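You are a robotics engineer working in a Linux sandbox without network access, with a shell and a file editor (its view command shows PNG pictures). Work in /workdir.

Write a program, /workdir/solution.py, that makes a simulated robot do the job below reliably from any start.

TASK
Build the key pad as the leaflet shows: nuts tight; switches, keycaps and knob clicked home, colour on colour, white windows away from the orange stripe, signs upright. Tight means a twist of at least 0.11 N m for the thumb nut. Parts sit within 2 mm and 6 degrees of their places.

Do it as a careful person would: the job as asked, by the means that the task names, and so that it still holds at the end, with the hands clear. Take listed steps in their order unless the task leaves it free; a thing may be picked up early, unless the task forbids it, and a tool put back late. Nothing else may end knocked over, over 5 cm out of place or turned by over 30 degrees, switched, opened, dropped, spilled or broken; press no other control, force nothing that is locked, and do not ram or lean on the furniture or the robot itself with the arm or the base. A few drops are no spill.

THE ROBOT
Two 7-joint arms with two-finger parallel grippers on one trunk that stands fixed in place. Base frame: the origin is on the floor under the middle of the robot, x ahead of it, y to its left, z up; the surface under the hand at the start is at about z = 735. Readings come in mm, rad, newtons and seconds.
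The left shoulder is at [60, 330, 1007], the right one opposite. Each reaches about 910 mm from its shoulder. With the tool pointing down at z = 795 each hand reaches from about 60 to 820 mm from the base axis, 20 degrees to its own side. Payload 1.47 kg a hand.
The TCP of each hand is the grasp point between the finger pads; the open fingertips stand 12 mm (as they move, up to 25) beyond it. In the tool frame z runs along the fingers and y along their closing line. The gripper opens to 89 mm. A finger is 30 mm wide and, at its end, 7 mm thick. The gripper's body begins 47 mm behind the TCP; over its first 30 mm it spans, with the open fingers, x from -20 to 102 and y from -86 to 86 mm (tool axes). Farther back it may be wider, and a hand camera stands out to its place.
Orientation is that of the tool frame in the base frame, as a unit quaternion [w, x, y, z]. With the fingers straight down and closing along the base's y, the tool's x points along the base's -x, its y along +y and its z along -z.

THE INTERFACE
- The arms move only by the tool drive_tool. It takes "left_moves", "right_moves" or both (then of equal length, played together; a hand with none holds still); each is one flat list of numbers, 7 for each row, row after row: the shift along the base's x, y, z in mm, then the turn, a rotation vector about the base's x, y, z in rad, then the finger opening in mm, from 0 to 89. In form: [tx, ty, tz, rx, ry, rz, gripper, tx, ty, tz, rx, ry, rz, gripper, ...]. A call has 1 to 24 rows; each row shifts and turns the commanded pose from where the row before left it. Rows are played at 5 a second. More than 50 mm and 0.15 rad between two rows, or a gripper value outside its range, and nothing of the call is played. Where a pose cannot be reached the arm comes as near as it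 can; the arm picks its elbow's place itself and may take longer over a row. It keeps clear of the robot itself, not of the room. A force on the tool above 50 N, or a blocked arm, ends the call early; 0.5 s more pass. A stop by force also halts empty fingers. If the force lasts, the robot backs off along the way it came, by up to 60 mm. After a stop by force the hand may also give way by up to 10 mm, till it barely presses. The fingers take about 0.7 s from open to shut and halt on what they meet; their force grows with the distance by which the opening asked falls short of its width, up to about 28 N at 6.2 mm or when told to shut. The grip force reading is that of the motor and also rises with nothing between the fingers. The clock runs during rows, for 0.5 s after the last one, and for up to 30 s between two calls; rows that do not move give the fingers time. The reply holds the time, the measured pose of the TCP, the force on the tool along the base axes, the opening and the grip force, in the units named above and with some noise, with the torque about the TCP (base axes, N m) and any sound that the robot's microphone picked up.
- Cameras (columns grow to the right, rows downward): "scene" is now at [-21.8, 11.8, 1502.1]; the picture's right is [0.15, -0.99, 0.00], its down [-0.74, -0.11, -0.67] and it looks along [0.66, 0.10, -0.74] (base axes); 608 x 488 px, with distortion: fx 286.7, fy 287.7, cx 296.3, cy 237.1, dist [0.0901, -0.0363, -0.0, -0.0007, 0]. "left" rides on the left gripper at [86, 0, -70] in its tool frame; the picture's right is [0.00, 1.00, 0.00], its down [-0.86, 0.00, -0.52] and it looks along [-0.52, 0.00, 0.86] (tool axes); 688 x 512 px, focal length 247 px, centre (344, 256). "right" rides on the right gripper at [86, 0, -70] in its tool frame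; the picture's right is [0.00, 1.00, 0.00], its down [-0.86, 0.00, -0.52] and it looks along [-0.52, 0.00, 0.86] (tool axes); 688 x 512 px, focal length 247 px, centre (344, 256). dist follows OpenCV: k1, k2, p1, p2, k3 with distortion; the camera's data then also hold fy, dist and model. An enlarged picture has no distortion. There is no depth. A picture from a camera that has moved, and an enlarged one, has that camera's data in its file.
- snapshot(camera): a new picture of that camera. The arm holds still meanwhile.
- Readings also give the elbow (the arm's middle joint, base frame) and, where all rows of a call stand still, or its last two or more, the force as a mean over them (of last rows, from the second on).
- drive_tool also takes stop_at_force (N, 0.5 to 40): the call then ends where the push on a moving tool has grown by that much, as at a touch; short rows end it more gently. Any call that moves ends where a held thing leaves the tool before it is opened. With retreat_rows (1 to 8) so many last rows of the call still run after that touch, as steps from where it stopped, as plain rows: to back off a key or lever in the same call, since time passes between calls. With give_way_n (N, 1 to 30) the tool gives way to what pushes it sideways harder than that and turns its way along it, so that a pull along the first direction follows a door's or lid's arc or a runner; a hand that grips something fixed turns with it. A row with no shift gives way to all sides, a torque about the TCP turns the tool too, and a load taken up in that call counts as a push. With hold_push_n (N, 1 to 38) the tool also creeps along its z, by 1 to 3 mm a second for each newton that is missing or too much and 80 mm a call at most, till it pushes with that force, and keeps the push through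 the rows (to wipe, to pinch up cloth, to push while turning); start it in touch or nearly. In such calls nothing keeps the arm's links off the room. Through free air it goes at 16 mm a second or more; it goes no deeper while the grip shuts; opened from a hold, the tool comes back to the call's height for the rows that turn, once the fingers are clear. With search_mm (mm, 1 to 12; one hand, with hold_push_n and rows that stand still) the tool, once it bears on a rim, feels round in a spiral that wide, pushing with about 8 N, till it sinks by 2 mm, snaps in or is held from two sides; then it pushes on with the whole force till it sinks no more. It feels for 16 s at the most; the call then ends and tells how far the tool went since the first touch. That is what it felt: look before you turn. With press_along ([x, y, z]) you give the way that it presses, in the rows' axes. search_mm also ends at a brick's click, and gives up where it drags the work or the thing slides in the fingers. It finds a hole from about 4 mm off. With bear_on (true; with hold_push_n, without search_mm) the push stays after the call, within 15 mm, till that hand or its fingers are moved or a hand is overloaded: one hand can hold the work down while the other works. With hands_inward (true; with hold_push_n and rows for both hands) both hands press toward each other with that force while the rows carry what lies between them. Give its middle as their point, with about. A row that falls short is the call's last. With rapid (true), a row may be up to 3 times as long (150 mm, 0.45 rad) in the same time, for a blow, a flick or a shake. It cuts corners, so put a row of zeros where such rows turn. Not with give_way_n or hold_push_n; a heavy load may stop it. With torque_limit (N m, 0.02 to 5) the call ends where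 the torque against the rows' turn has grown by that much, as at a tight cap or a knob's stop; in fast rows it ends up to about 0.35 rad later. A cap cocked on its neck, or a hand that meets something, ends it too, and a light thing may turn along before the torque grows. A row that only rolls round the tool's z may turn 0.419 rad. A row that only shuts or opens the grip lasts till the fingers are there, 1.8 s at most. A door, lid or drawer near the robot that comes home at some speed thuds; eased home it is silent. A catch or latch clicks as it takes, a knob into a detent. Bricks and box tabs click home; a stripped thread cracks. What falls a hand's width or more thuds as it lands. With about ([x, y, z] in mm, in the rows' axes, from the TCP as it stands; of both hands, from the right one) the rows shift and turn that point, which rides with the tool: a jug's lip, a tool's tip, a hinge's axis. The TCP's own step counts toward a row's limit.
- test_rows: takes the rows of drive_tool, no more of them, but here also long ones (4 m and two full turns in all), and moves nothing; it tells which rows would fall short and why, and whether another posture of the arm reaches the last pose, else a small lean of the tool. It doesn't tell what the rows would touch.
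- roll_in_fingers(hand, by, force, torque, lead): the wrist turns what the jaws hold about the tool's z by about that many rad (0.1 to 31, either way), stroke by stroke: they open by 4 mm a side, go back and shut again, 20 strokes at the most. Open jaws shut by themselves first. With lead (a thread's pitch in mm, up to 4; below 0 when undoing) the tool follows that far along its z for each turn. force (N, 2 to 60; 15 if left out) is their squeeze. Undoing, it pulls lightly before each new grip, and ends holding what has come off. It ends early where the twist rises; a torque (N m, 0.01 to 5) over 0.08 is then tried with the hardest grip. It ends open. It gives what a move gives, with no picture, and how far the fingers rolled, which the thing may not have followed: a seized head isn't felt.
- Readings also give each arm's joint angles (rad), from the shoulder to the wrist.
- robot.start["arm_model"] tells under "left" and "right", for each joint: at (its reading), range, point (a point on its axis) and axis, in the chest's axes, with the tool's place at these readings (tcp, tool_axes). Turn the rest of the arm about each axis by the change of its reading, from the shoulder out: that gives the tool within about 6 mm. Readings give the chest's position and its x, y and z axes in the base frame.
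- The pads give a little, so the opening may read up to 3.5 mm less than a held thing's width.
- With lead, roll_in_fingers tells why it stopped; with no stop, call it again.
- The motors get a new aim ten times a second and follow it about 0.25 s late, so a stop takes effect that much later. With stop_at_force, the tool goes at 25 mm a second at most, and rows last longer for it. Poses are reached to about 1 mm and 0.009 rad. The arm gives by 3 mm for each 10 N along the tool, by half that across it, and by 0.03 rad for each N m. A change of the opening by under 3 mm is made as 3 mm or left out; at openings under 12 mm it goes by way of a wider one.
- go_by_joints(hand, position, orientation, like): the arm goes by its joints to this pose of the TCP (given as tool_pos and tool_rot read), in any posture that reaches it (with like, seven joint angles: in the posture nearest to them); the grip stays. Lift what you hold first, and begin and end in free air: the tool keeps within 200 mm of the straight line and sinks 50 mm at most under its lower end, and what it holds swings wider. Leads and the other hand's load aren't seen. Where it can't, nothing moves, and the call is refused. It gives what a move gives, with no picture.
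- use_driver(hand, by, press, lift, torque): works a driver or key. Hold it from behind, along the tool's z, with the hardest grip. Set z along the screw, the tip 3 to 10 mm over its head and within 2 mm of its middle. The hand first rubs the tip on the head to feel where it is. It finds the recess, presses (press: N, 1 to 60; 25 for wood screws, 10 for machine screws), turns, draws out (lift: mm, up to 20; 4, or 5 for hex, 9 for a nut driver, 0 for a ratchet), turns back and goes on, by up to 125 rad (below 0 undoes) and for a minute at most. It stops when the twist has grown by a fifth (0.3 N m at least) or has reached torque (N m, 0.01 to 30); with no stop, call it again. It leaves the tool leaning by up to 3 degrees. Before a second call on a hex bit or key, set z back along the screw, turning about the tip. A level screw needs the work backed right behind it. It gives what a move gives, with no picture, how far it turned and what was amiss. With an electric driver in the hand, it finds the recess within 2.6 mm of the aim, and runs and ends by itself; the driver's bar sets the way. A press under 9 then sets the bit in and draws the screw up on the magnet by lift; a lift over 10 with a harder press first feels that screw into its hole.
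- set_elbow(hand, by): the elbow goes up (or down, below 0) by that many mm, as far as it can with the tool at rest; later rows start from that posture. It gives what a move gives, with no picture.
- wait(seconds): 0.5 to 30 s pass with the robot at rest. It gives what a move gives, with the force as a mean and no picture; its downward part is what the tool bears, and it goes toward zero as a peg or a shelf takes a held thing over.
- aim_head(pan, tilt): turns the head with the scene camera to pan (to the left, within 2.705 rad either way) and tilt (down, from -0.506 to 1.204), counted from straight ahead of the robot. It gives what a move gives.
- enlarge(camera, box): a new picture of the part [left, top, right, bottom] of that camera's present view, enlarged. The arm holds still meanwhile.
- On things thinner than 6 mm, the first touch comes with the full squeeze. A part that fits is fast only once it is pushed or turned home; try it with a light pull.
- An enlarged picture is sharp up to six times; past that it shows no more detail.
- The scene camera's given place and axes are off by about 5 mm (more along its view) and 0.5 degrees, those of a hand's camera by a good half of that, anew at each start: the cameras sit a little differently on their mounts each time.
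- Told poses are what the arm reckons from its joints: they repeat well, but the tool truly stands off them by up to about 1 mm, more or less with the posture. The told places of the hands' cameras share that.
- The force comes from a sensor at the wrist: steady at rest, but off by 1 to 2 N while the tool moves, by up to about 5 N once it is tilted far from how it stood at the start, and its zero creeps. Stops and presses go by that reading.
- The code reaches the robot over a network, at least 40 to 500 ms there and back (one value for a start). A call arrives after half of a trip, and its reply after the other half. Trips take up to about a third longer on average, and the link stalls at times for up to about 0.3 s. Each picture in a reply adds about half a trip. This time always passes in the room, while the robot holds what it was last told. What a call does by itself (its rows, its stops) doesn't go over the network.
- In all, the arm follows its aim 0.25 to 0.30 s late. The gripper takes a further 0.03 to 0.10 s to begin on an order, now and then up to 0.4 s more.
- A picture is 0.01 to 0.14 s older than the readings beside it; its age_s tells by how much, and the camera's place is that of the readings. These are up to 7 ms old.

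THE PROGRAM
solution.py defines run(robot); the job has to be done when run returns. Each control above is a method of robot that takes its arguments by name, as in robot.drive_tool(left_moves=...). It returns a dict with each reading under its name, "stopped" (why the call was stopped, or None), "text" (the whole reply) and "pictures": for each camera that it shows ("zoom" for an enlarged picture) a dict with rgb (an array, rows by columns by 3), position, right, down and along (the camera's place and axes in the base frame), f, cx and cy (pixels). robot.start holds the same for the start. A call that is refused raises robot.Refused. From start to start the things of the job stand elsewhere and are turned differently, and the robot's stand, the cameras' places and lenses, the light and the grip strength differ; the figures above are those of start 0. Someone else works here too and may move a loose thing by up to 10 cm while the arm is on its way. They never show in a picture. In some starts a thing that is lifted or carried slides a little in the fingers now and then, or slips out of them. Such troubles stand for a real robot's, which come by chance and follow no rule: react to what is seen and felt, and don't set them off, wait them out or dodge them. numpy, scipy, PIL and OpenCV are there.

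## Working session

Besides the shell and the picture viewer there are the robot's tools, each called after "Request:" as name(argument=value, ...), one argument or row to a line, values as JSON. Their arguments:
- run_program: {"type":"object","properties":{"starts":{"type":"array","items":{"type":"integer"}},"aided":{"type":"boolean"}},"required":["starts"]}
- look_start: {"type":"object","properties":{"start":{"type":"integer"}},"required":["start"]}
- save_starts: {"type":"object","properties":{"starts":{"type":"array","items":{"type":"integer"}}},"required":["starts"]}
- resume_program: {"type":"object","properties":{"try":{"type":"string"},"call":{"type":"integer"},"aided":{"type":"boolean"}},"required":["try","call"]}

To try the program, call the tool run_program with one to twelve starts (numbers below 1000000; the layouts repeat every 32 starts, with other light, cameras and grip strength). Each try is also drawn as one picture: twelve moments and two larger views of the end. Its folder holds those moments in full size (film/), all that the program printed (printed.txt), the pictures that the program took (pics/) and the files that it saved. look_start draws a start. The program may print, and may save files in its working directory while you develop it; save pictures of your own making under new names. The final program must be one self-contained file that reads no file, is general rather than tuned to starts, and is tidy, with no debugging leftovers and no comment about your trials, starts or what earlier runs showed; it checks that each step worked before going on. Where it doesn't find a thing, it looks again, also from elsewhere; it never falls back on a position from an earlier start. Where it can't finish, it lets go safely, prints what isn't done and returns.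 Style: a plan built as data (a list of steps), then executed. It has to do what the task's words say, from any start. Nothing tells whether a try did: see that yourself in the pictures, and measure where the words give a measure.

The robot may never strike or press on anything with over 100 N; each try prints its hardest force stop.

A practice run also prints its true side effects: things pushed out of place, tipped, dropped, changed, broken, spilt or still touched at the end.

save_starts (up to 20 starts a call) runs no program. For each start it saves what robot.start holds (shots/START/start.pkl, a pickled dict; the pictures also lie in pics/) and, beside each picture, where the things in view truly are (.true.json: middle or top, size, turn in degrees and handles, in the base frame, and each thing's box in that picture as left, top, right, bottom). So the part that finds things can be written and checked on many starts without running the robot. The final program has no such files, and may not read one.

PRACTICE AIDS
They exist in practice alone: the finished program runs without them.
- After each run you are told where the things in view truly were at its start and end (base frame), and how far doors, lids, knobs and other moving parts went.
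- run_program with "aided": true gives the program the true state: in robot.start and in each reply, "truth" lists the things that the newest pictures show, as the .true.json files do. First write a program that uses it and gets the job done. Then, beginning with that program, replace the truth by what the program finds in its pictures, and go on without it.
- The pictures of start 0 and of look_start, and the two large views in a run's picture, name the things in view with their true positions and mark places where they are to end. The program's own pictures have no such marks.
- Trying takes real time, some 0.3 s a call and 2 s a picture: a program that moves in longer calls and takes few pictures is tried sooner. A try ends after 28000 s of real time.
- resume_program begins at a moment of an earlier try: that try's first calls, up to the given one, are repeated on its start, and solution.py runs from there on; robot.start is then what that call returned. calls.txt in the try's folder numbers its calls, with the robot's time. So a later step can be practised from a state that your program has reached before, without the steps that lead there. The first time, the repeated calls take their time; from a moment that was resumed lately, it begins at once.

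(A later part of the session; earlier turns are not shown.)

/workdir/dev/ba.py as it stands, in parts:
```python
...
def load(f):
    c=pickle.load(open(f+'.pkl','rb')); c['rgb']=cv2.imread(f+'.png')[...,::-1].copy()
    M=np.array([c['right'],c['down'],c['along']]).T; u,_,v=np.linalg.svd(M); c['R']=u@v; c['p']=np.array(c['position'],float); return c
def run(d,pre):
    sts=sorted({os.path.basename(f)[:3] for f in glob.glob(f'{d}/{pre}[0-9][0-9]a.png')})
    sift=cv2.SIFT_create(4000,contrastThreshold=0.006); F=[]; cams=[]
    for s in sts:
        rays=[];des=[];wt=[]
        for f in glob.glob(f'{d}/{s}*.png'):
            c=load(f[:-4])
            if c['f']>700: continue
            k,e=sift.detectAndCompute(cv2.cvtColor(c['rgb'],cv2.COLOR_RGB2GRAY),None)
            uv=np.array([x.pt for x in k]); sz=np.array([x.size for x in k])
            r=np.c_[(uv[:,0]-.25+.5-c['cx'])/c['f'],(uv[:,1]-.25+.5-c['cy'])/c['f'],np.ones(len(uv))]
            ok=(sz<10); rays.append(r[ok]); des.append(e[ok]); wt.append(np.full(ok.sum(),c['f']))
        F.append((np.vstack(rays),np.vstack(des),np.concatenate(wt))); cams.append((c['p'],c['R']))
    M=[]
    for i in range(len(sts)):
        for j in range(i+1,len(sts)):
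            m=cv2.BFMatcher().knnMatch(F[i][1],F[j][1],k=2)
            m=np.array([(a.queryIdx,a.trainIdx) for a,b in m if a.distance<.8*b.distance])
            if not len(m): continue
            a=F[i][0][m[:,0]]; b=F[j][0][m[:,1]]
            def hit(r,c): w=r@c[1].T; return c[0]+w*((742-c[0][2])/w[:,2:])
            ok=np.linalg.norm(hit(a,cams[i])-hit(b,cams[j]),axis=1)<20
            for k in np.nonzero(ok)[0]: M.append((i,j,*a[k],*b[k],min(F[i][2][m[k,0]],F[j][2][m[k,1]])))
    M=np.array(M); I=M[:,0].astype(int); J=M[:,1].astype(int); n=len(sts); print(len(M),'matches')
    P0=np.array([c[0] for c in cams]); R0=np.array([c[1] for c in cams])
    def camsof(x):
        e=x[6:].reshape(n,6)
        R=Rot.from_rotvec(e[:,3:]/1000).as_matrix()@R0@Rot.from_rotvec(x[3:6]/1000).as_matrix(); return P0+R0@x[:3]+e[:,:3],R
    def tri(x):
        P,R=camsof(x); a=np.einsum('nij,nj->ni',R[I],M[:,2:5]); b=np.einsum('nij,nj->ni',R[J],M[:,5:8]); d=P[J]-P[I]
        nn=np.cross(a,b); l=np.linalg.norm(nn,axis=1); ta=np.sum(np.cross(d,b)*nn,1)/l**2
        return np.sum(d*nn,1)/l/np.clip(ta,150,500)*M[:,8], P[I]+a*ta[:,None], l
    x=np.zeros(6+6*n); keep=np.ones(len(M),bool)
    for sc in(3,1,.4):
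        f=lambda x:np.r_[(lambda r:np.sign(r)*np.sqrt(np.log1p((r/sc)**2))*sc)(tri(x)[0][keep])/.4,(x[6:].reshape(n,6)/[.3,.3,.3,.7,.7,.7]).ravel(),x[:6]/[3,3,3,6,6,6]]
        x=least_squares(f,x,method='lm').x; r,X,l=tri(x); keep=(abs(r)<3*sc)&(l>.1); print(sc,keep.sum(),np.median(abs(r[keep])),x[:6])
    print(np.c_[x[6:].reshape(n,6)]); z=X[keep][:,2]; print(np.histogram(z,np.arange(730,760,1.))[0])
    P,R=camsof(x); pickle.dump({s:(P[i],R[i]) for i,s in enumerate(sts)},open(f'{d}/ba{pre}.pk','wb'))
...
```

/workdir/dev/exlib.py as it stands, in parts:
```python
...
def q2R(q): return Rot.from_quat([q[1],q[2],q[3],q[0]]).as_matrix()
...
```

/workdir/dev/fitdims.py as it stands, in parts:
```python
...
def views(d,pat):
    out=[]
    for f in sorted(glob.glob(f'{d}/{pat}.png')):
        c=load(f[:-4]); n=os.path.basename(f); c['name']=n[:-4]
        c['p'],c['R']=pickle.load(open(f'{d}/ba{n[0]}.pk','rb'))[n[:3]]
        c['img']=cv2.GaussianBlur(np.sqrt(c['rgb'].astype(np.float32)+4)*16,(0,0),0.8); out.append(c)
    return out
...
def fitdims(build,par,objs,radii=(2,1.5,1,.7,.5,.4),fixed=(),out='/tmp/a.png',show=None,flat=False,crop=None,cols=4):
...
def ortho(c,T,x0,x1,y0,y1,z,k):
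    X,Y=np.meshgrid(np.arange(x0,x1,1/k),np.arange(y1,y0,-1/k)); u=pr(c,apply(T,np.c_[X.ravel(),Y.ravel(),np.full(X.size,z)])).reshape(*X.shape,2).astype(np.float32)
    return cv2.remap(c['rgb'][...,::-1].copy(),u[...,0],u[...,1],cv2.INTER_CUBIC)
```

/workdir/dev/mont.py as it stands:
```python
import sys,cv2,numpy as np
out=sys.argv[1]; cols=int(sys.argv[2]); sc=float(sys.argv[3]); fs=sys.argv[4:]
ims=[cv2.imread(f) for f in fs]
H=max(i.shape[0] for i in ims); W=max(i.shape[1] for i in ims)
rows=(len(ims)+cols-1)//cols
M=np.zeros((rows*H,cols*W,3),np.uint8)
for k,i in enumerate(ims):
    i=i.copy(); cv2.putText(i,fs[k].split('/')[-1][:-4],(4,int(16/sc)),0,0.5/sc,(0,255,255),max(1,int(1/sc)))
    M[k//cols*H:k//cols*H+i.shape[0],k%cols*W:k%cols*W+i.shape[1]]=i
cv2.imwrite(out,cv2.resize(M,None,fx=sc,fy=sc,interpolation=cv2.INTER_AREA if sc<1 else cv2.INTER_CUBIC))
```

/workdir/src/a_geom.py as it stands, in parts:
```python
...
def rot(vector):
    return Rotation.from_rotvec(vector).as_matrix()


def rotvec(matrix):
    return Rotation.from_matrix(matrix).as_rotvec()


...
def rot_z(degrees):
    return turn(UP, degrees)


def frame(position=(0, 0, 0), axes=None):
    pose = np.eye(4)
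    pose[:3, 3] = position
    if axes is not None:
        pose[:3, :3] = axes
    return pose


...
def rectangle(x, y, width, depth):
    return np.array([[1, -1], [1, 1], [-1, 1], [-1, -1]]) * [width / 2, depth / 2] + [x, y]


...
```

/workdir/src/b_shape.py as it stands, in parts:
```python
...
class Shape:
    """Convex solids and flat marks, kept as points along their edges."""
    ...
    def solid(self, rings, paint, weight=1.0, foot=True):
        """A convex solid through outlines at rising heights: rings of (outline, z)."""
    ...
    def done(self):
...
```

Request:
run_program(
  starts=[6,10,13,14,15],
  aided=true,
)

```text
start 6: the program ran to its end; ended at 86 s after 85 calls; force stops 0; side effects: none; picture: runs/010_start6/film.png
truly, at the start (base frame, mm): key pad base middle [694.0, 148.0, 752.0], turned -96.0 degrees; circuit board middle [653.0, 503.0, 755.0], turned -6.0 degrees; switch plate middle [759.0, -95.0, 753.0], turned -95.0 degrees; thumb nut middle [698.0, -25.0, 745.0], turned -95.0 degrees; thumb nut middle [681.0, -114.0, 745.0], turned -64.0 degrees; red key switch middle [891.0, 384.0, 742.0], turned 142.0 degrees; red keycap middle [649.0, -64.0, 745.0], turned -95.0 degrees; orange key switch middle [748.0, 513.0, 742.0], turned 18.0 degrees; orange keycap middle [581.0, -166.0, 745.0], turned -7.0 degrees; yellow key switch middle [629.0, 404.0, 756.0], turned -41.0 degrees; yellow keycap middle [609.0, -2.0, 745.0], turned -134.0 degrees; green key switch middle [834.0, 447.0, 748.0], turned 109.0 degrees; green keycap middle [646.0, -110.0, 745.0], turned -95.0 degrees; blue key switch middle [636.0, 297.0, 747.0], turned -31.0 degrees; blue keycap middle [653.0, -18.0, 745.0], turned -95.0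 degrees; purple key switch middle [780.0, 440.0, 748.0], turned 141.0 degrees
truly, at the end (base frame, mm): key pad base middle [694.0, 148.0, 752.0], turned -96.0 degrees; circuit board middle [653.0, 503.0, 755.0], turned -6.0 degrees; switch plate middle [759.0, -95.0, 753.0], turned -95.0 degrees; thumb nut middle [698.0, -25.0, 745.0], turned -95.0 degrees; thumb nut middle [681.0, -114.0, 745.0], turned -64.0 degrees; red key switch middle [891.0, 384.0, 742.0], turned 142.0 degrees; red keycap middle [649.0, -64.0, 745.0], turned -95.0 degrees; orange key switch middle [748.0, 513.0, 742.0], turned 18.0 degrees; orange keycap middle [581.0, -166.0, 745.0], turned -7.0 degrees; yellow key switch middle [629.0, 404.0, 756.0], turned -41.0 degrees; yellow keycap middle [609.0, -2.0, 745.0], turned -134.0 degrees; green key switch middle [834.0, 447.0, 748.0], turned 109.0 degrees; green keycap middle [646.0, -110.0, 745.0], turned -95.0 degrees; blue key switch middle [636.0, 297.0, 747.0], turned -31.0 degrees; blue keycap middle [653.0, -18.0, 745.0], turned -95.0 degrees; purple key switch middle [780.0, 440.0, 748.0], turned 141.0 degrees

start 10: the program ran to its end; ended at 83 s after 85 calls; force stops 0; side effects: none; picture: runs/010_start10/film.png
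truly, at the start (base frame, mm): key pad base middle [661.0, 53.0, 752.0], turned -100.0 degrees; circuit board middle [787.0, 270.0, 762.0], turned -100.0 degrees; switch plate middle [714.0, -196.0, 753.0], turned -100.0 degrees; thumb nut middle [576.0, -79.0, 745.0], turned -108.0 degrees; thumb nut middle [647.0, -301.0, 741.0], turned -58.0 degrees; red key switch middle [716.0, 285.0, 748.0], turned -110.0 degrees; red keycap middle [608.0, -153.0, 745.0], turned -100.0 degrees; orange key switch middle [618.0, 272.0, 749.0], turned 56.0 degrees; orange keycap middle [580.0, -233.0, 745.0], turned 111.0 degrees; yellow key switch middle [711.0, 247.0, 746.0], turned -167.0 degrees; yellow keycap middle [567.0, -122.0, 745.0], turned -100.0 degrees; green key switch middle [739.0, 415.0, 742.0], turned -169.0 degrees; green keycap middle [600.0, -198.0, 745.0], turned -100.0 degrees; blue key switch middle [625.0, 310.0, 747.0], turned 154.0 degrees; blue keycap middle [682.0, -5.0, 755.0], turned -150.0 degrees; purple key switch middle [688.0, 377.0, 747.0], turned 157.0 degrees
truly, at the end (base frame, mm): key pad base middle [661.0, 53.0, 752.0], turned -100.0 degrees; circuit board middle [787.0, 270.0, 762.0], turned -100.0 degrees; switch plate middle [714.0, -196.0, 753.0], turned -100.0 degrees; thumb nut middle [576.0, -79.0, 745.0], turned -108.0 degrees; thumb nut middle [647.0, -301.0, 741.0], turned -58.0 degrees; red key switch middle [716.0, 285.0, 748.0], turned -110.0 degrees; red keycap middle [608.0, -153.0, 745.0], turned -100.0 degrees; orange key switch middle [618.0, 272.0, 749.0], turned 56.0 degrees; orange keycap middle [580.0, -233.0, 745.0], turned 111.0 degrees; yellow key switch middle [711.0, 247.0, 746.0], turned -167.0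 degrees; yellow keycap middle [567.0, -122.0, 745.0], turned -100.0 degrees; green key switch middle [739.0, 415.0, 742.0], turned -169.0 degrees; green keycap middle [600.0, -198.0, 745.0], turned -100.0 degrees; blue key switch middle [625.0, 310.0, 747.0], turned 154.0 degrees; blue keycap middle [682.0, -5.0, 755.0], turned -150.0 degrees; purple key switch middle [688.0, 377.0, 747.0], turned 157.0 degrees

start 13: the program ran to its end; ended at 82 s after 85 calls; force stops 0; side effects: none; picture: runs/010_start13/film.png
truly, at the start (base frame, mm): key pad base middle [628.0, 121.0, 752.0], turned -91.0 degrees; circuit board middle [715.0, 355.0, 762.0], turned -91.0 degrees; switch plate middle [722.0, -115.0, 753.0], turned -91.0 degrees; thumb nut middle [665.0, -33.0, 745.0], turned -61.0 degrees; thumb nut middle [647.0, -88.0, 745.0], turned -64.0 degrees; red key switch middle [497.0, 421.0, 742.0], turned 70.0 degrees; red keycap middle [557.0, -81.0, 745.0], turned -14.0 degrees; orange key switch middle [630.0, 353.0, 755.0], turned 70.0 degrees; orange keycap middle [563.0, -159.0, 745.0], turned -91.0 degrees; yellow key switch middle [756.0, 416.0, 746.0], turned 81.0 degrees; yellow keycap middle [549.0, -24.0, 745.0], turned 23.0 degrees; green key switch middle [524.0, 469.0, 742.0], turned 22.0 degrees; green keycap middle [610.0, -137.0, 745.0], turned -91.0 degrees; blue key switch middle [654.0, 430.0, 746.0], turned -111.0 degrees; blue keycap middle [611.0, -45.0, 745.0], turned -91.0 degrees; purple key switch middle [654.0, 401.0, 748.0], turned -92.0 degrees
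truly, at the end (base frame, mm): key pad base middle [628.0, 121.0, 752.0], turned -91.0 degrees; circuit board middle [715.0, 355.0, 762.0], turned -91.0 degrees; switch plate middle [722.0, -115.0, 753.0], turned -91.0 degrees; thumb nut middle [665.0, -33.0, 745.0], turned -61.0 degrees; thumb nut middle [647.0, -88.0, 745.0], turned -64.0 degrees; red key switch middle [497.0, 421.0, 742.0], turned 70.0 degrees; red keycap middle [557.0, -81.0, 745.0], turned -14.0 degrees; orange key switch middle [630.0, 353.0, 755.0], turned 70.0 degrees; orange keycap middle [563.0, -159.0, 745.0], turned -91.0 degrees; yellow key switch middle [756.0, 416.0, 746.0], turned 81.0 degrees; yellow keycap middle [549.0, -24.0, 745.0], turned 23.0 degrees; green key switch middle [524.0, 469.0, 742.0], turned 22.0 degrees; green keycap middle [610.0, -137.0, 745.0], turned -91.0 degrees; blue key switch middle [654.0, 430.0, 746.0], turned -111.0 degrees; blue keycap middle [611.0, -45.0, 745.0], turned -91.0 degrees; purple key switch middle [654.0, 401.0, 748.0], turned -92.0 degrees

start 14: the program ran to its end; ended at 91 s after 85 calls; force stops 0; side effects: none; picture: runs/010_start14/film.png
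truly, at the start (base frame, mm): key pad base middle [580.0, 59.0, 752.0], turned -92.0 degrees; circuit board middle [672.0, 292.0, 762.0], turned -92.0 degrees; switch plate middle [669.0, -179.0, 753.0], turned -92.0 degrees; thumb nut middle [605.0, -112.0, 745.0], turned -92.0 degrees; thumb nut middle [568.0, -111.0, 745.0], turned 18.0 degrees; red key switch middle [764.0, 320.0, 742.0], turned -112.0 degrees; red keycap middle [518.0, -140.0, 745.0], turned 40.0 degrees; orange key switch middle [506.0, 378.0, 748.0], turned -86.0 degrees; orange keycap middle [502.0, -212.0, 745.0], turned 73.0 degrees; yellow key switch middle [607.0, 279.0, 748.0], turned 98.0 degrees; yellow keycap middle [470.0, -92.0, 741.0], turned -85.0 degrees; green key switch middle [605.0, 376.0, 748.0], turned -37.0 degrees; green keycap middle [462.0, -223.0, 741.0], turned 127.0 degrees; blue key switch middle [502.0, 236.0, 747.0], turned 12.0 degrees; blue keycap middle [532.0, -85.0, 745.0], turned 107.0 degrees; purple key switch middle [479.0, 244.0, 742.0], turned -160.0 degrees
truly, at the end (base frame, mm): key pad base middle [580.0, 59.0, 752.0], turned -92.0 degrees; circuit board middle [672.0, 292.0, 762.0], turned -92.0 degrees; switch plate middle [669.0, -179.0, 753.0], turned -92.0 degrees; thumb nut middle [605.0, -112.0, 745.0], turned -92.0 degrees; thumb nut middle [568.0, -111.0, 745.0], turned 18.0 degrees; red key switch middle [764.0, 320.0, 742.0], turned -112.0 degrees; red keycap middle [518.0, -140.0, 745.0], turned 40.0 degrees; orange key switch middle [506.0, 378.0, 748.0], turned -86.0 degrees; orange keycap middle [502.0, -212.0, 745.0], turned 73.0 degrees; yellow key switch middle [607.0, 279.0, 748.0], turned 98.0 degrees; yellow keycap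 middle [470.0, -92.0, 741.0], turned -85.0 degrees; green key switch middle [605.0, 376.0, 748.0], turned -37.0 degrees; green keycap middle [462.0, -223.0, 741.0], turned 127.0 degrees; blue key switch middle [502.0, 236.0, 747.0], turned 12.0 degrees; blue keycap middle [532.0, -85.0, 745.0], turned 107.0 degrees; purple key switch middle [479.0, 244.0, 742.0], turned -160.0 degrees

start 15: the program ran to its end; ended at 72 s after 85 calls; force stops 0; side effects: none; picture: runs/010_start15/film.png
truly, at the start (base frame, mm): key pad base middle [644.0, 138.0, 752.0], turned -81.0 degrees; circuit board middle [710.0, 468.0, 758.0], turned 151.0 degrees; switch plate middle [775.0, -80.0, 753.0], turned -81.0 degrees; thumb nut middle [699.0, -26.0, 745.0], turned -81.0 degrees; thumb nut middle [718.0, -81.0, 745.0], turned 50.0 degrees; red key switch middle [744.0, 348.0, 748.0], turned -92.0 degrees; red keycap middle [660.0, -74.0, 745.0], turned -81.0 degrees; orange key switch middle [704.0, 351.0, 748.0], turned -125.0 degrees; orange keycap middle [625.0, -149.0, 745.0], turned -81.0 degrees; yellow key switch middle [535.0, 300.0, 747.0], turned -166.0 degrees; yellow keycap middle [605.0, -21.0, 745.0], turned 56.0 degrees; green key switch middle [520.0, 408.0, 748.0], turned -140.0 degrees; green keycap middle [687.0, -117.0, 745.0], turned -81.0 degrees; blue key switch middle [572.0, 459.0, 748.0], turned -158.0 degrees; blue keycap middle [654.0, -29.0, 745.0], turned -81.0 degrees; purple key switch middle [538.0, 454.0, 747.0], turned 90.0 degrees
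truly, at the end (base frame, mm): key pad base middle [644.0, 138.0, 752.0], turned -81.0 degrees; circuit board middle [710.0, 468.0, 758.0], turned 151.0 degrees; switch plate middle [775.0, -80.0, 753.0], turned -81.0 degrees; thumb nut middle [699.0, -26.0, 745.0], turned -81.0 degrees; thumb nut middle [718.0, -81.0, 745.0], turned 50.0 degrees; red key switch middle [744.0, 348.0, 748.0], turned -92.0 degrees; red keycap middle [660.0, -74.0, 745.0], turned -81.0 degrees; orange key switch middle [704.0, 351.0, 748.0], turned -125.0 degrees; orange keycap middle [625.0, -149.0, 745.0], turned -81.0 degrees; yellow key switch middle [535.0, 300.0, 747.0], turned -166.0 degrees; yellow keycap middle [605.0, -21.0, 745.0], turned 56.0 degrees; green key switch middle [520.0, 408.0, 748.0], turned -140.0 degrees; green keycap middle [687.0, -117.0, 745.0], turned -81.0 degrees; blue key switch middle [572.0, 459.0, 748.0], turned -158.0 degrees; blue keycap middle [654.0, -29.0, 745.0], turned -81.0 degrees; purple key switch middle [538.0, 454.0, 747.0], turned 90.0 degrees
```

```bash
cd /workdir; cd runs/009_start4; python3 ../../dev/mont.py /tmp/a.png 4 0.66 GL89.png GL89_1.png GL24.png L00a.png L01a.png L01t0.png L01t1.png L02t0.png R00a.png R00t0.png R00t1.png L00t1.png
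```

```text
(no output)
```

View /tmp/a.png

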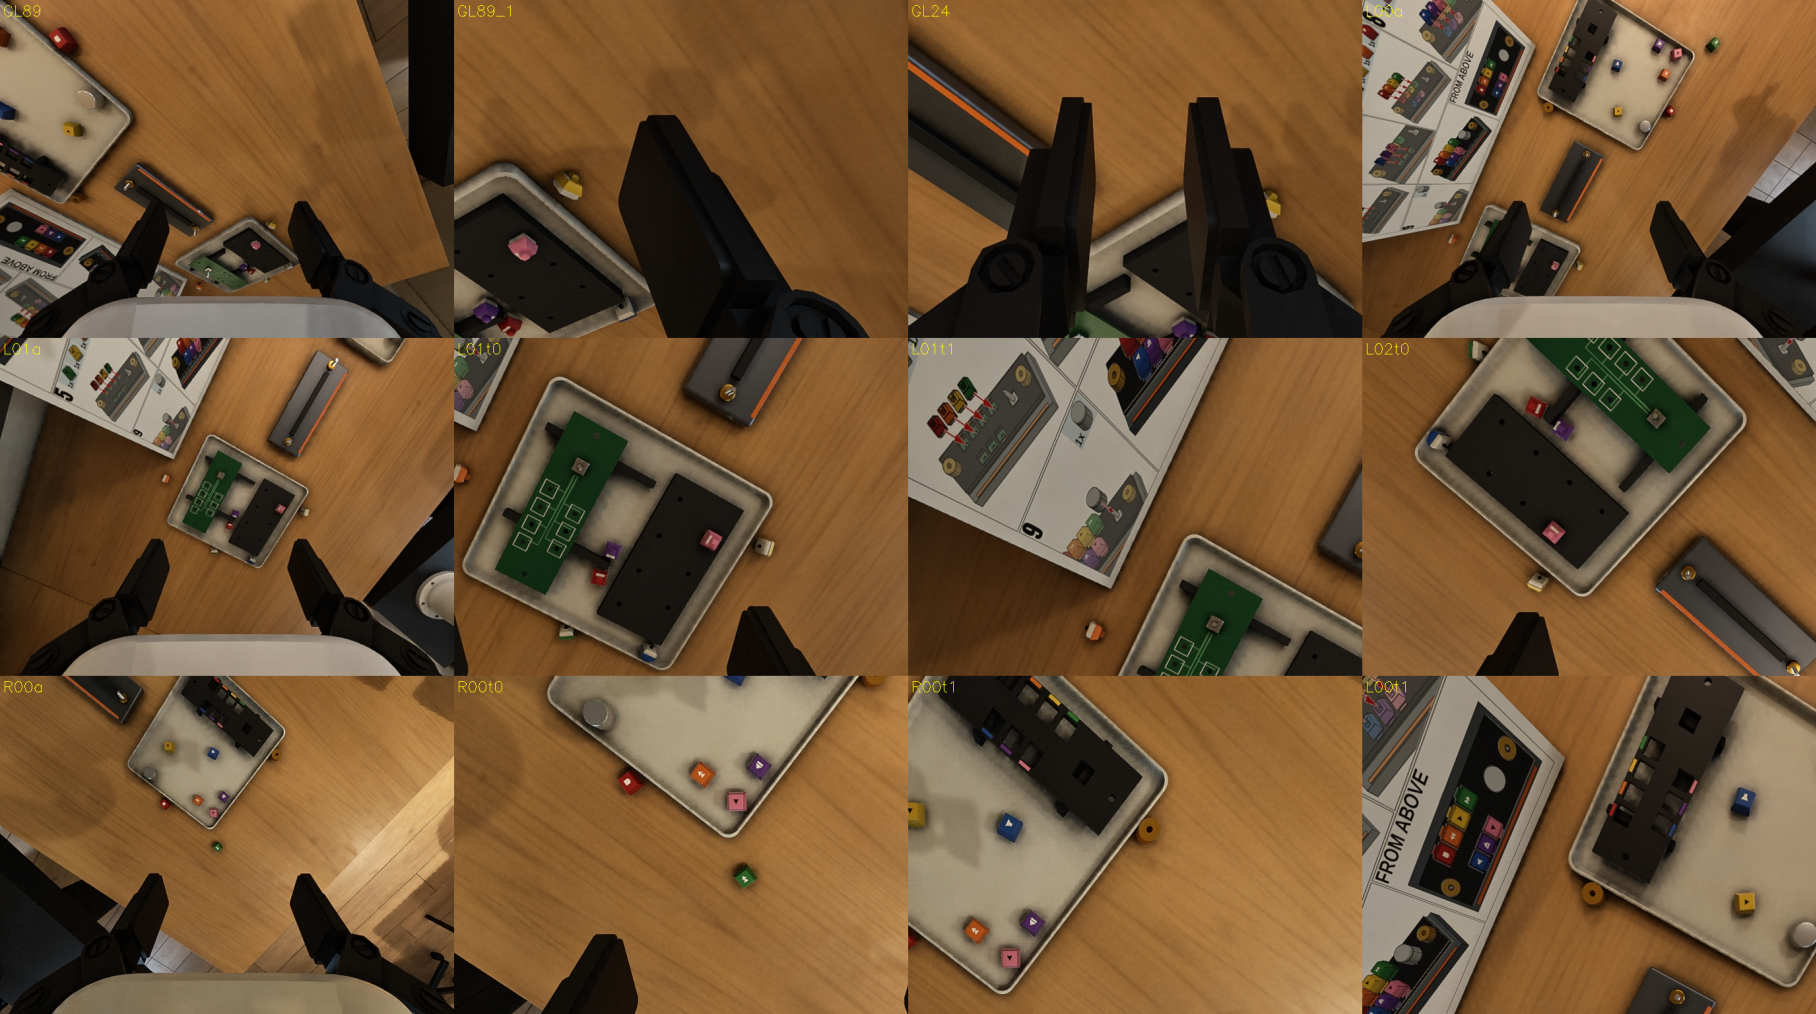

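```bash
cd /workdir
python3 - <<'E'
import re
s=open('dev/ba.py').read()
s=s.replace("ok=(sz<10);","ok=(sz<10)&((r[:,1]<.12)|((abs(r[:,0])<.33)&(r[:,1]<.75)));").replace("if c['f']>700: continue","if c['f']>700 or '_' in os.path.basename(f): continue")
s=s.replace("print(sc,keep.sum(),np.median(abs(r[keep])),x[:6])","")
s=s.replace("    print(np.c_[x[6:].reshape(n,6)]); z=X[keep][:,2]; print(np.histogram(z,np.arange(730,760,1.))[0])","    z=X[keep][:,2]; print(d,pre,keep.sum(),x[:6],'table',np.median(z[abs(z-735)<2.5]).round(2)); np.save(f'{d}/mount{pre}.npy',x[:6])")
s=s.replace("print(len(M),'matches')","").replace("n=len(sts); \n","n=len(sts)\n").replace("keep=(abs(r)<3*sc)&(l>.1); \n","keep=(abs(r)<3*sc)&(l>.1)\n")
open('dev/ba.py','w').write(s)
E
time (for d in runs/009* runs/010*; do echo $d L; echo $d R; done | OMP_NUM_THREADS=1 xargs -P2 -L1 python3 dev/ba.py); python3 - <<'E'
import pickle,numpy as np,sys
sys.path.insert(0,'dev'); from exlib import *
A=[]
for s in range(16):
    st=pickle.load(open(f'shots/{s}/start.pkl','rb'))
    for h in('left','right'):
        c=st['pictures'][h]; R=q2R(st[h+'_tool_rot']); A.append(np.r_[R.T@(c['position']-st[h+'_tool_pos']),R.T@c['along'],c['f']])
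print(np.mean(A,0).round(4),np.std(A,0).round(4))
E
```

```text
runs/009_start1 R 660 [-1.267 -1.158  0.333  3.203 -3.814  1.884] table 735.32
runs/009_start1 L 1259 [ 2.04  -0.902  0.25   3.442  2.924  0.261] table 735.43
runs/009_start2 L 4713 [ 0.741 -0.097 -0.319 -0.269 -0.221  2.577] table 734.27
runs/009_start2 R 1687 [-0.114 -0.801 -0.534  2.001  7.03   1.181] table 736.03
runs/009_start4 R 777 [-1.208  0.267 -0.257  0.61  -2.848  1.613] table 735.65
runs/009_start4 L 1806 [-1.952 -2.498 -0.19   5.615  2.427 -3.224] table 733.82
runs/009_start5 R 1077 [-0.122 -3.468 -1.26  -0.938 -2.647  0.73 ] table 734.7
runs/009_start5 L 3333 [-0.654  0.153 -1.266  0.78   0.546  1.566] table 734.96
runs/010_start10 R 522 [ 2.427 -0.09  -0.327 -1.556  1.227  2.052] table 734.77
runs/010_start10 L 815 [ 1.06  -0.833 -0.215 -5.815 -0.846  1.235] table 735.14
runs/010_start13 L 1902 [-0.91   0.749 -0.299 -1.785  3.124  1.949] table 734.33
runs/010_start13 R 931 [ 2.675 -1.616  0.24  -0.049  4.459  1.244] table 734.59
runs/010_start14 R 841 [ 1.35   0.74  -0.532 -1.734 -0.327  0.542] table 734.19
runs/010_start14 L 1875 [ 0.52   0.682  1.626 -3.734 -0.403  0.911] table 736.34
runs/010_start15 R 686 [ 1.316 -3.401 -2.016 -2.087  3.274  1.241] table 734.9
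runs/010_start15 L 1647 [-2.536 -1.539  1.567 -2.146 -3.16  -3.601] table 736.13
runs/010_start6 R 1004 [-0.382 -1.548 -0.485 -0.08   1.086 -1.223] table 735.58
runs/010_start6 L 2396 [ 2.115  0.524 -3.046 -2.59   1.179 -3.695] table 733.65
[ 8.58250e+01 -2.54000e-02 -7.01406e+01 -5.17000e-01 -1.00000e-04
  8.56000e-01  2.47400e+02] [0.1752 0.2553 0.1983 0.0007 0.0011 0.0004 0.    ]
real	1m3.566s
user	2m2.492s
sys	0m2.785s
```

```bash
cd /workdir; rm /tmp/a.png; cat >> dev/fitdims.py <<'E'
from exlib import q2R
def toolviews(d,pat,mount=True):
    out=[]
    for f in sorted(glob.glob(f'{d}/{pat}.png')):
        c=load(f[:-4]); x=np.load(f'{d}/mount{c["hand"][0].upper()}.npy')*mount
        R=np.array([[0,1,0],[-.856,0,-.517],[-.517,0,.856]]).T; c['p']=np.array([85.9,0,-70.1])+R@x[:3]; c['R']=R@rot(x[3:]/1000)
        c['img']=cv2.GaussianBlur(np.sqrt(c['rgb'].astype(np.float32)+4)*16,(0,0),0.8); out.append(c)
    return out
def grid(im,x0,y1,k,step=10):
    im=im.copy()
    for x in range(int(np.ceil(x0/step))*step,int(x0+im.shape[1]/k),step):
        u=int((x-x0)*k); im[::3,u]=(255,255,0); cv2.putText(im,str(x),(u+1,10),0,.35,(0,255,255))
    for y in range(int(y1//step)*step,int(y1-im.shape[0]/k),-step):
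        v=min(int((y1-y)*k),im.shape[0]-1); im[v,::3]=(255,255,0); cv2.putText(im,str(y),(1,v-1),0,.35,(0,255,255))
    return im
E
cat > /tmp/t.py <<'E'
exec(open('/workdir/dev/fitdims.py').read())
A=[]
for f in glob.glob('/workdir/runs/0*/[LR]0?a.pkl')[:150]:
    c=load(f[:-4]); R=q2R(c['tool'][1]); A.append(np.r_[R.T@(c['p']-c['tool'][0]),R.T@c['R'][:,2]])
print(np.round(np.median(A,0),4).tolist())
d='/workdir/runs/009_start5'
F=frame((0,0,0),np.array([[0,1,0],[0,0,1],[1,0,0.]]).T)
g=lambda im:np.clip((im/255.)**.5*330,0,255).astype(np.uint8)
a=grid(g(ortho(toolviews(d,'GL24')[0],F,-10,60,-50,35,15,8)),-10,35,8); b=grid(g(ortho(toolviews(d,'GL89_1')[0],F,20,90,-50,35,15,8)),20,35,8)
c=grid(g(ortho(toolviews(d,'GL89')[0],F,0,100,-80,56,15,5)),0,56,5)
cv2.imwrite('/tmp/1.png',np.hstack([a,b,c]))
d='/workdir/runs/007_start0'
a=grid(ortho(views(d,'L13a')[0],frame([690,385,0],rot_z(-97)),-125,125,-130,130,745,3.2),-125,130,3.2,20)
b=grid(ortho(views(d,'R03a')[0],frame([650,-90,0],rot_z(-95)),-125,125,-130,130,750,3.2),-125,130,3.2,20)
i=cv2.imread('/tmp/1.png'); cv2.imwrite('/tmp/a.png',np.vstack([i[:,:1600],np.hstack([a,b])]))
E
python3 /tmp/t.py
```

```text
[85.8527, 0.0524, -70.1443, -0.5171, -0.0001, 0.8559]
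```

View /tmp/a.png

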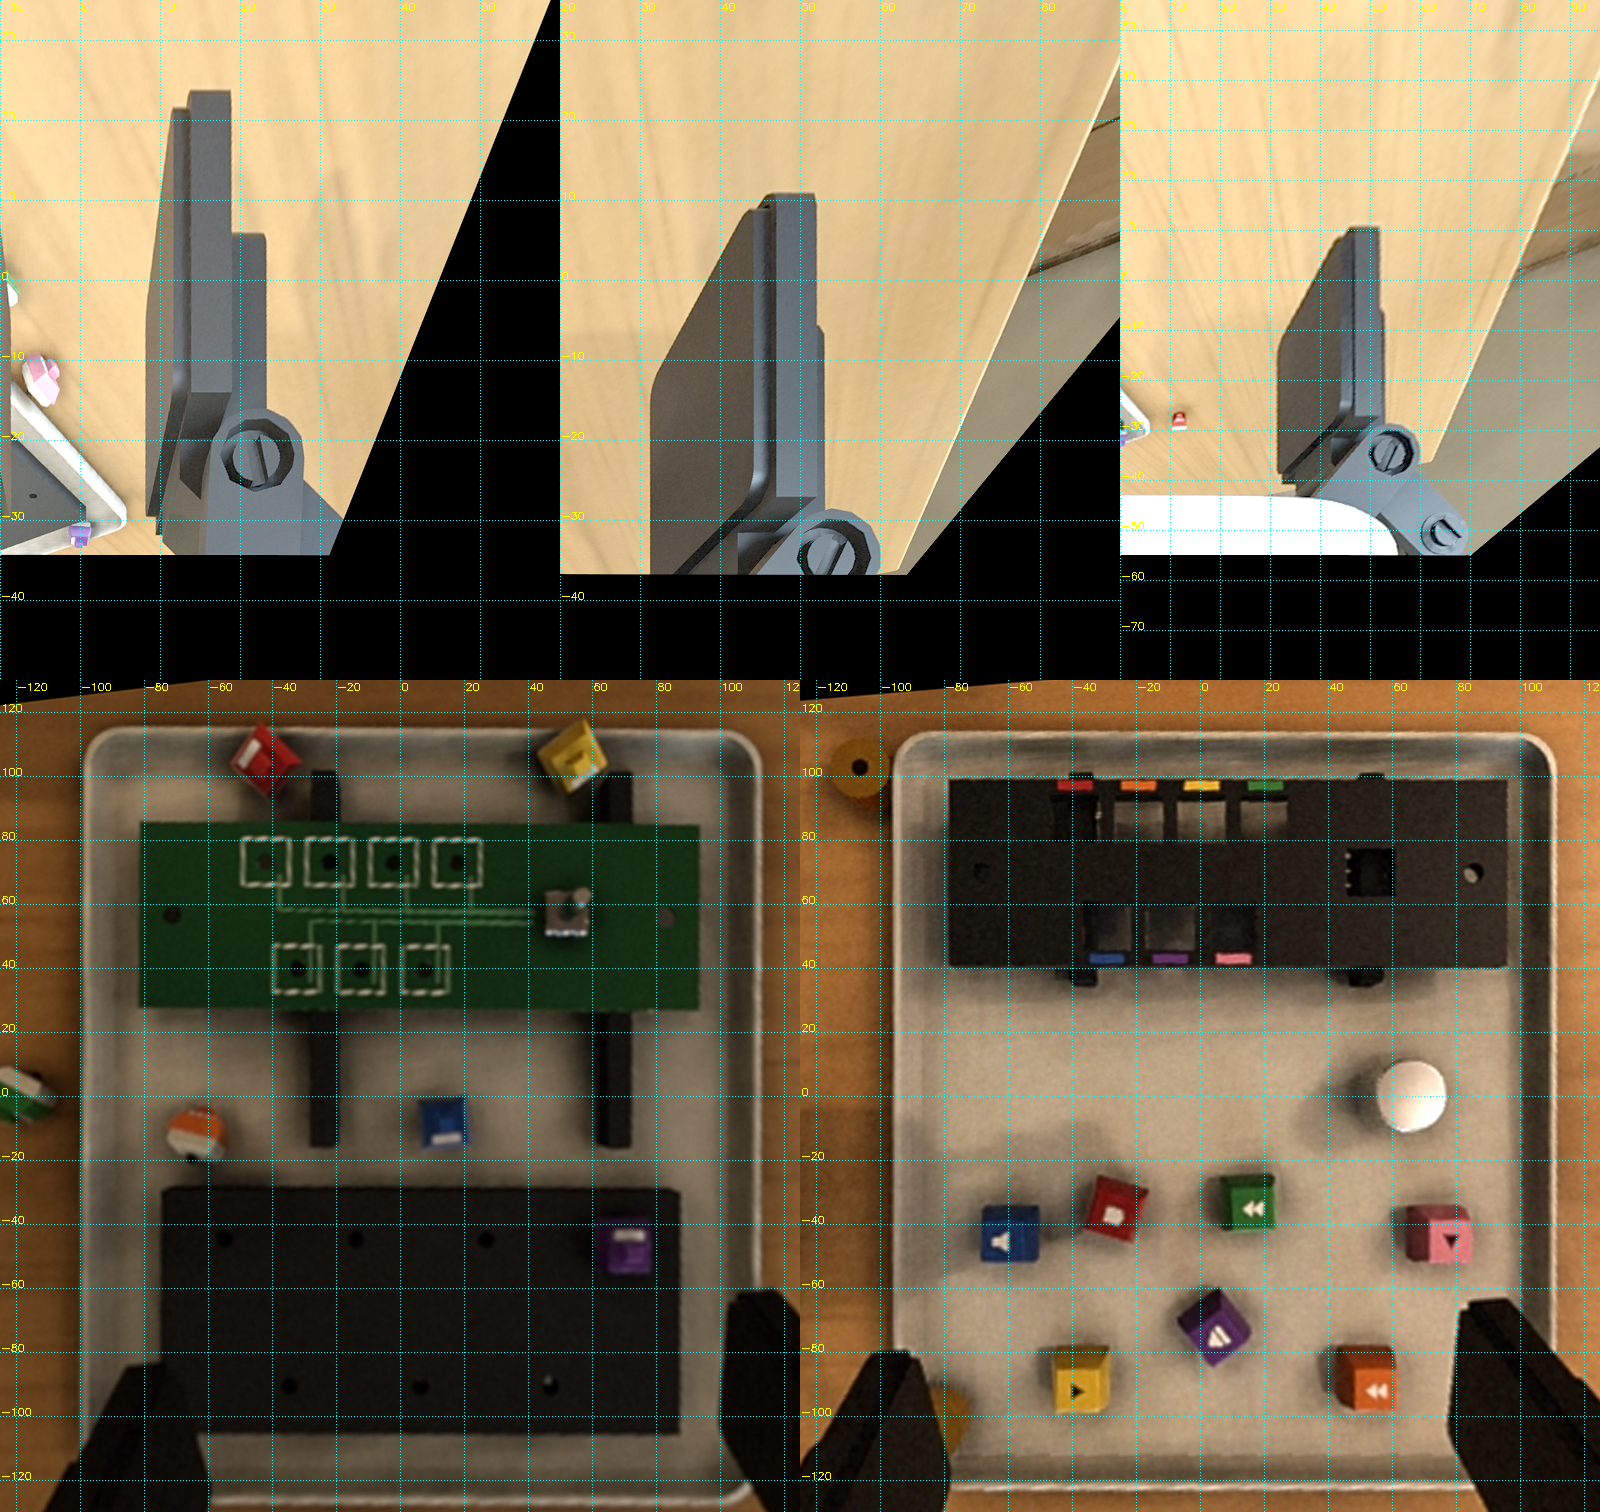

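```bash
cd /workdir; rm /tmp/a.png; cat > /tmp/t.py <<'E'
exec(open('/workdir/dev/fitdims.py').read())
def fing(hx,y0,y1,tip,tip24,ln,px,pz,pl,w89,w24,rx,ry,rz):
    s=Shape(1.5)
    return s
def make(w):
  def f(hx,y0,y1,tip,ln,px,pz,p0,rx,ry,rz):
    s=Shape(1.5)
    for g in(-1,1):
        R=lambda x,a,b: rectangle(0,g*(w/2+(a+b)/2),2*x,b-a)
        s.solid([(R(hx,y0,y1),tip-ln),(R(hx,y0,y1),tip)],'k',foot=False).solid([(R(px,p0,y0),tip-ln+2),(R(px,p0,y0),tip-pz)],'k',foot=False).solid([(R(rx,y1,ry),tip-ln),(R(rx,y1,ry),tip-rz)],'k',foot=False)
    return s.done()
  return f
ds=sorted(glob.glob('/workdir/runs/009*')+glob.glob('/workdir/runs/010*'))
P=dict(hx=16,y0=1.7,y1=6.9,tip=12,ln=37,px=15,pz=1.5,p0=0,rx=8,ry=11,rz=14)
objs=[(frame(),toolviews(d,f'G{h}89_*')) for d in ds for h in 'LR']
par,Ts=fitdims(make(88.8),P,objs[:12],radii=(1.5,1,.7,.5,.3),fixed=('ln','tip','y1'),show=[0,1],cols=2,out='/tmp/1.png')
print(np.mean([T[:3,3] for T in Ts],0),np.std([T[:3,3] for T in Ts],0),np.mean([rotvec(T[:3,:3]) for T in Ts],0)*1000,np.std([rotvec(T[:3,:3]) for T in Ts],0)*1000)
print([ (c['tool'][2]) for o in objs for c in o[1][:1]])
P=dict(par); P['tip']=24.7
objs=[(frame(),toolviews(d,f'G{h}24')) for d in ds for h in 'LR']
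par,Ts=fitdims(make(23.7),P,objs[:12],radii=(1.5,1,.7,.5,.3),fixed=('ln','tip','hx'),show=[0],cols=1,out='/tmp/2.png')
print(np.mean([T[:3,3] for T in Ts],0),np.std([T[:3,3] for T in Ts],0),np.mean([rotvec(T[:3,:3]) for T in Ts],0)*1000,np.std([rotvec(T[:3,:3]) for T in Ts],0)*1000)
print([ (c['tool'][2]) for o in objs for c in o[1][:1]])
cv2.imwrite('/tmp/a.png',np.hstack([cv2.imread('/tmp/1.png')[:,688:],cv2.imread('/tmp/2.png')]))
E
python3 /tmp/t.py | grep -v tilt
```

```text
{'hx': 14.35, 'y0': 1.95, 'y1': 6.9, 'tip': 12.0, 'ln': 37.0, 'px': 14.35, 'pz': 0.27, 'p0': -0.82, 'rx': 8.76, 'ry': 9.42, 'rz': 13.99}
[ 1.65 -0.08 -1.67] [0.56 0.18 1.36] [-1.03  0.   -2.03] [2.49 5.02 3.02]
[88.9, 88.9, 88.8, 88.8, 88.7, 88.7, 88.8, 88.8, 88.8, 88.8, 88.8, 88.8, 88.8, 88.8, 88.8, 88.8, 88.8, 88.8]
{'hx': 14.35, 'y0': 1.82, 'y1': 6.88, 'tip': 24.7, 'ln': 37.0, 'px': 14.23, 'pz': 0.48, 'p0': -0.2, 'rx': 14.38, 'ry': 7.0, 'rz': 13.9}
[ 2.2  -0.05 -2.16] [0.52 0.21 1.31] [-0.03 -9.69 -0.77] [0.68 3.65 2.24]
[24.0, 23.5, 24.0, 23.7, 24.0, 24.0, 23.5, 23.5, 23.5, 24.1, 23.5, 24.1, 23.5, 24.0, 23.9, 23.9, 23.5, 24.0]
```

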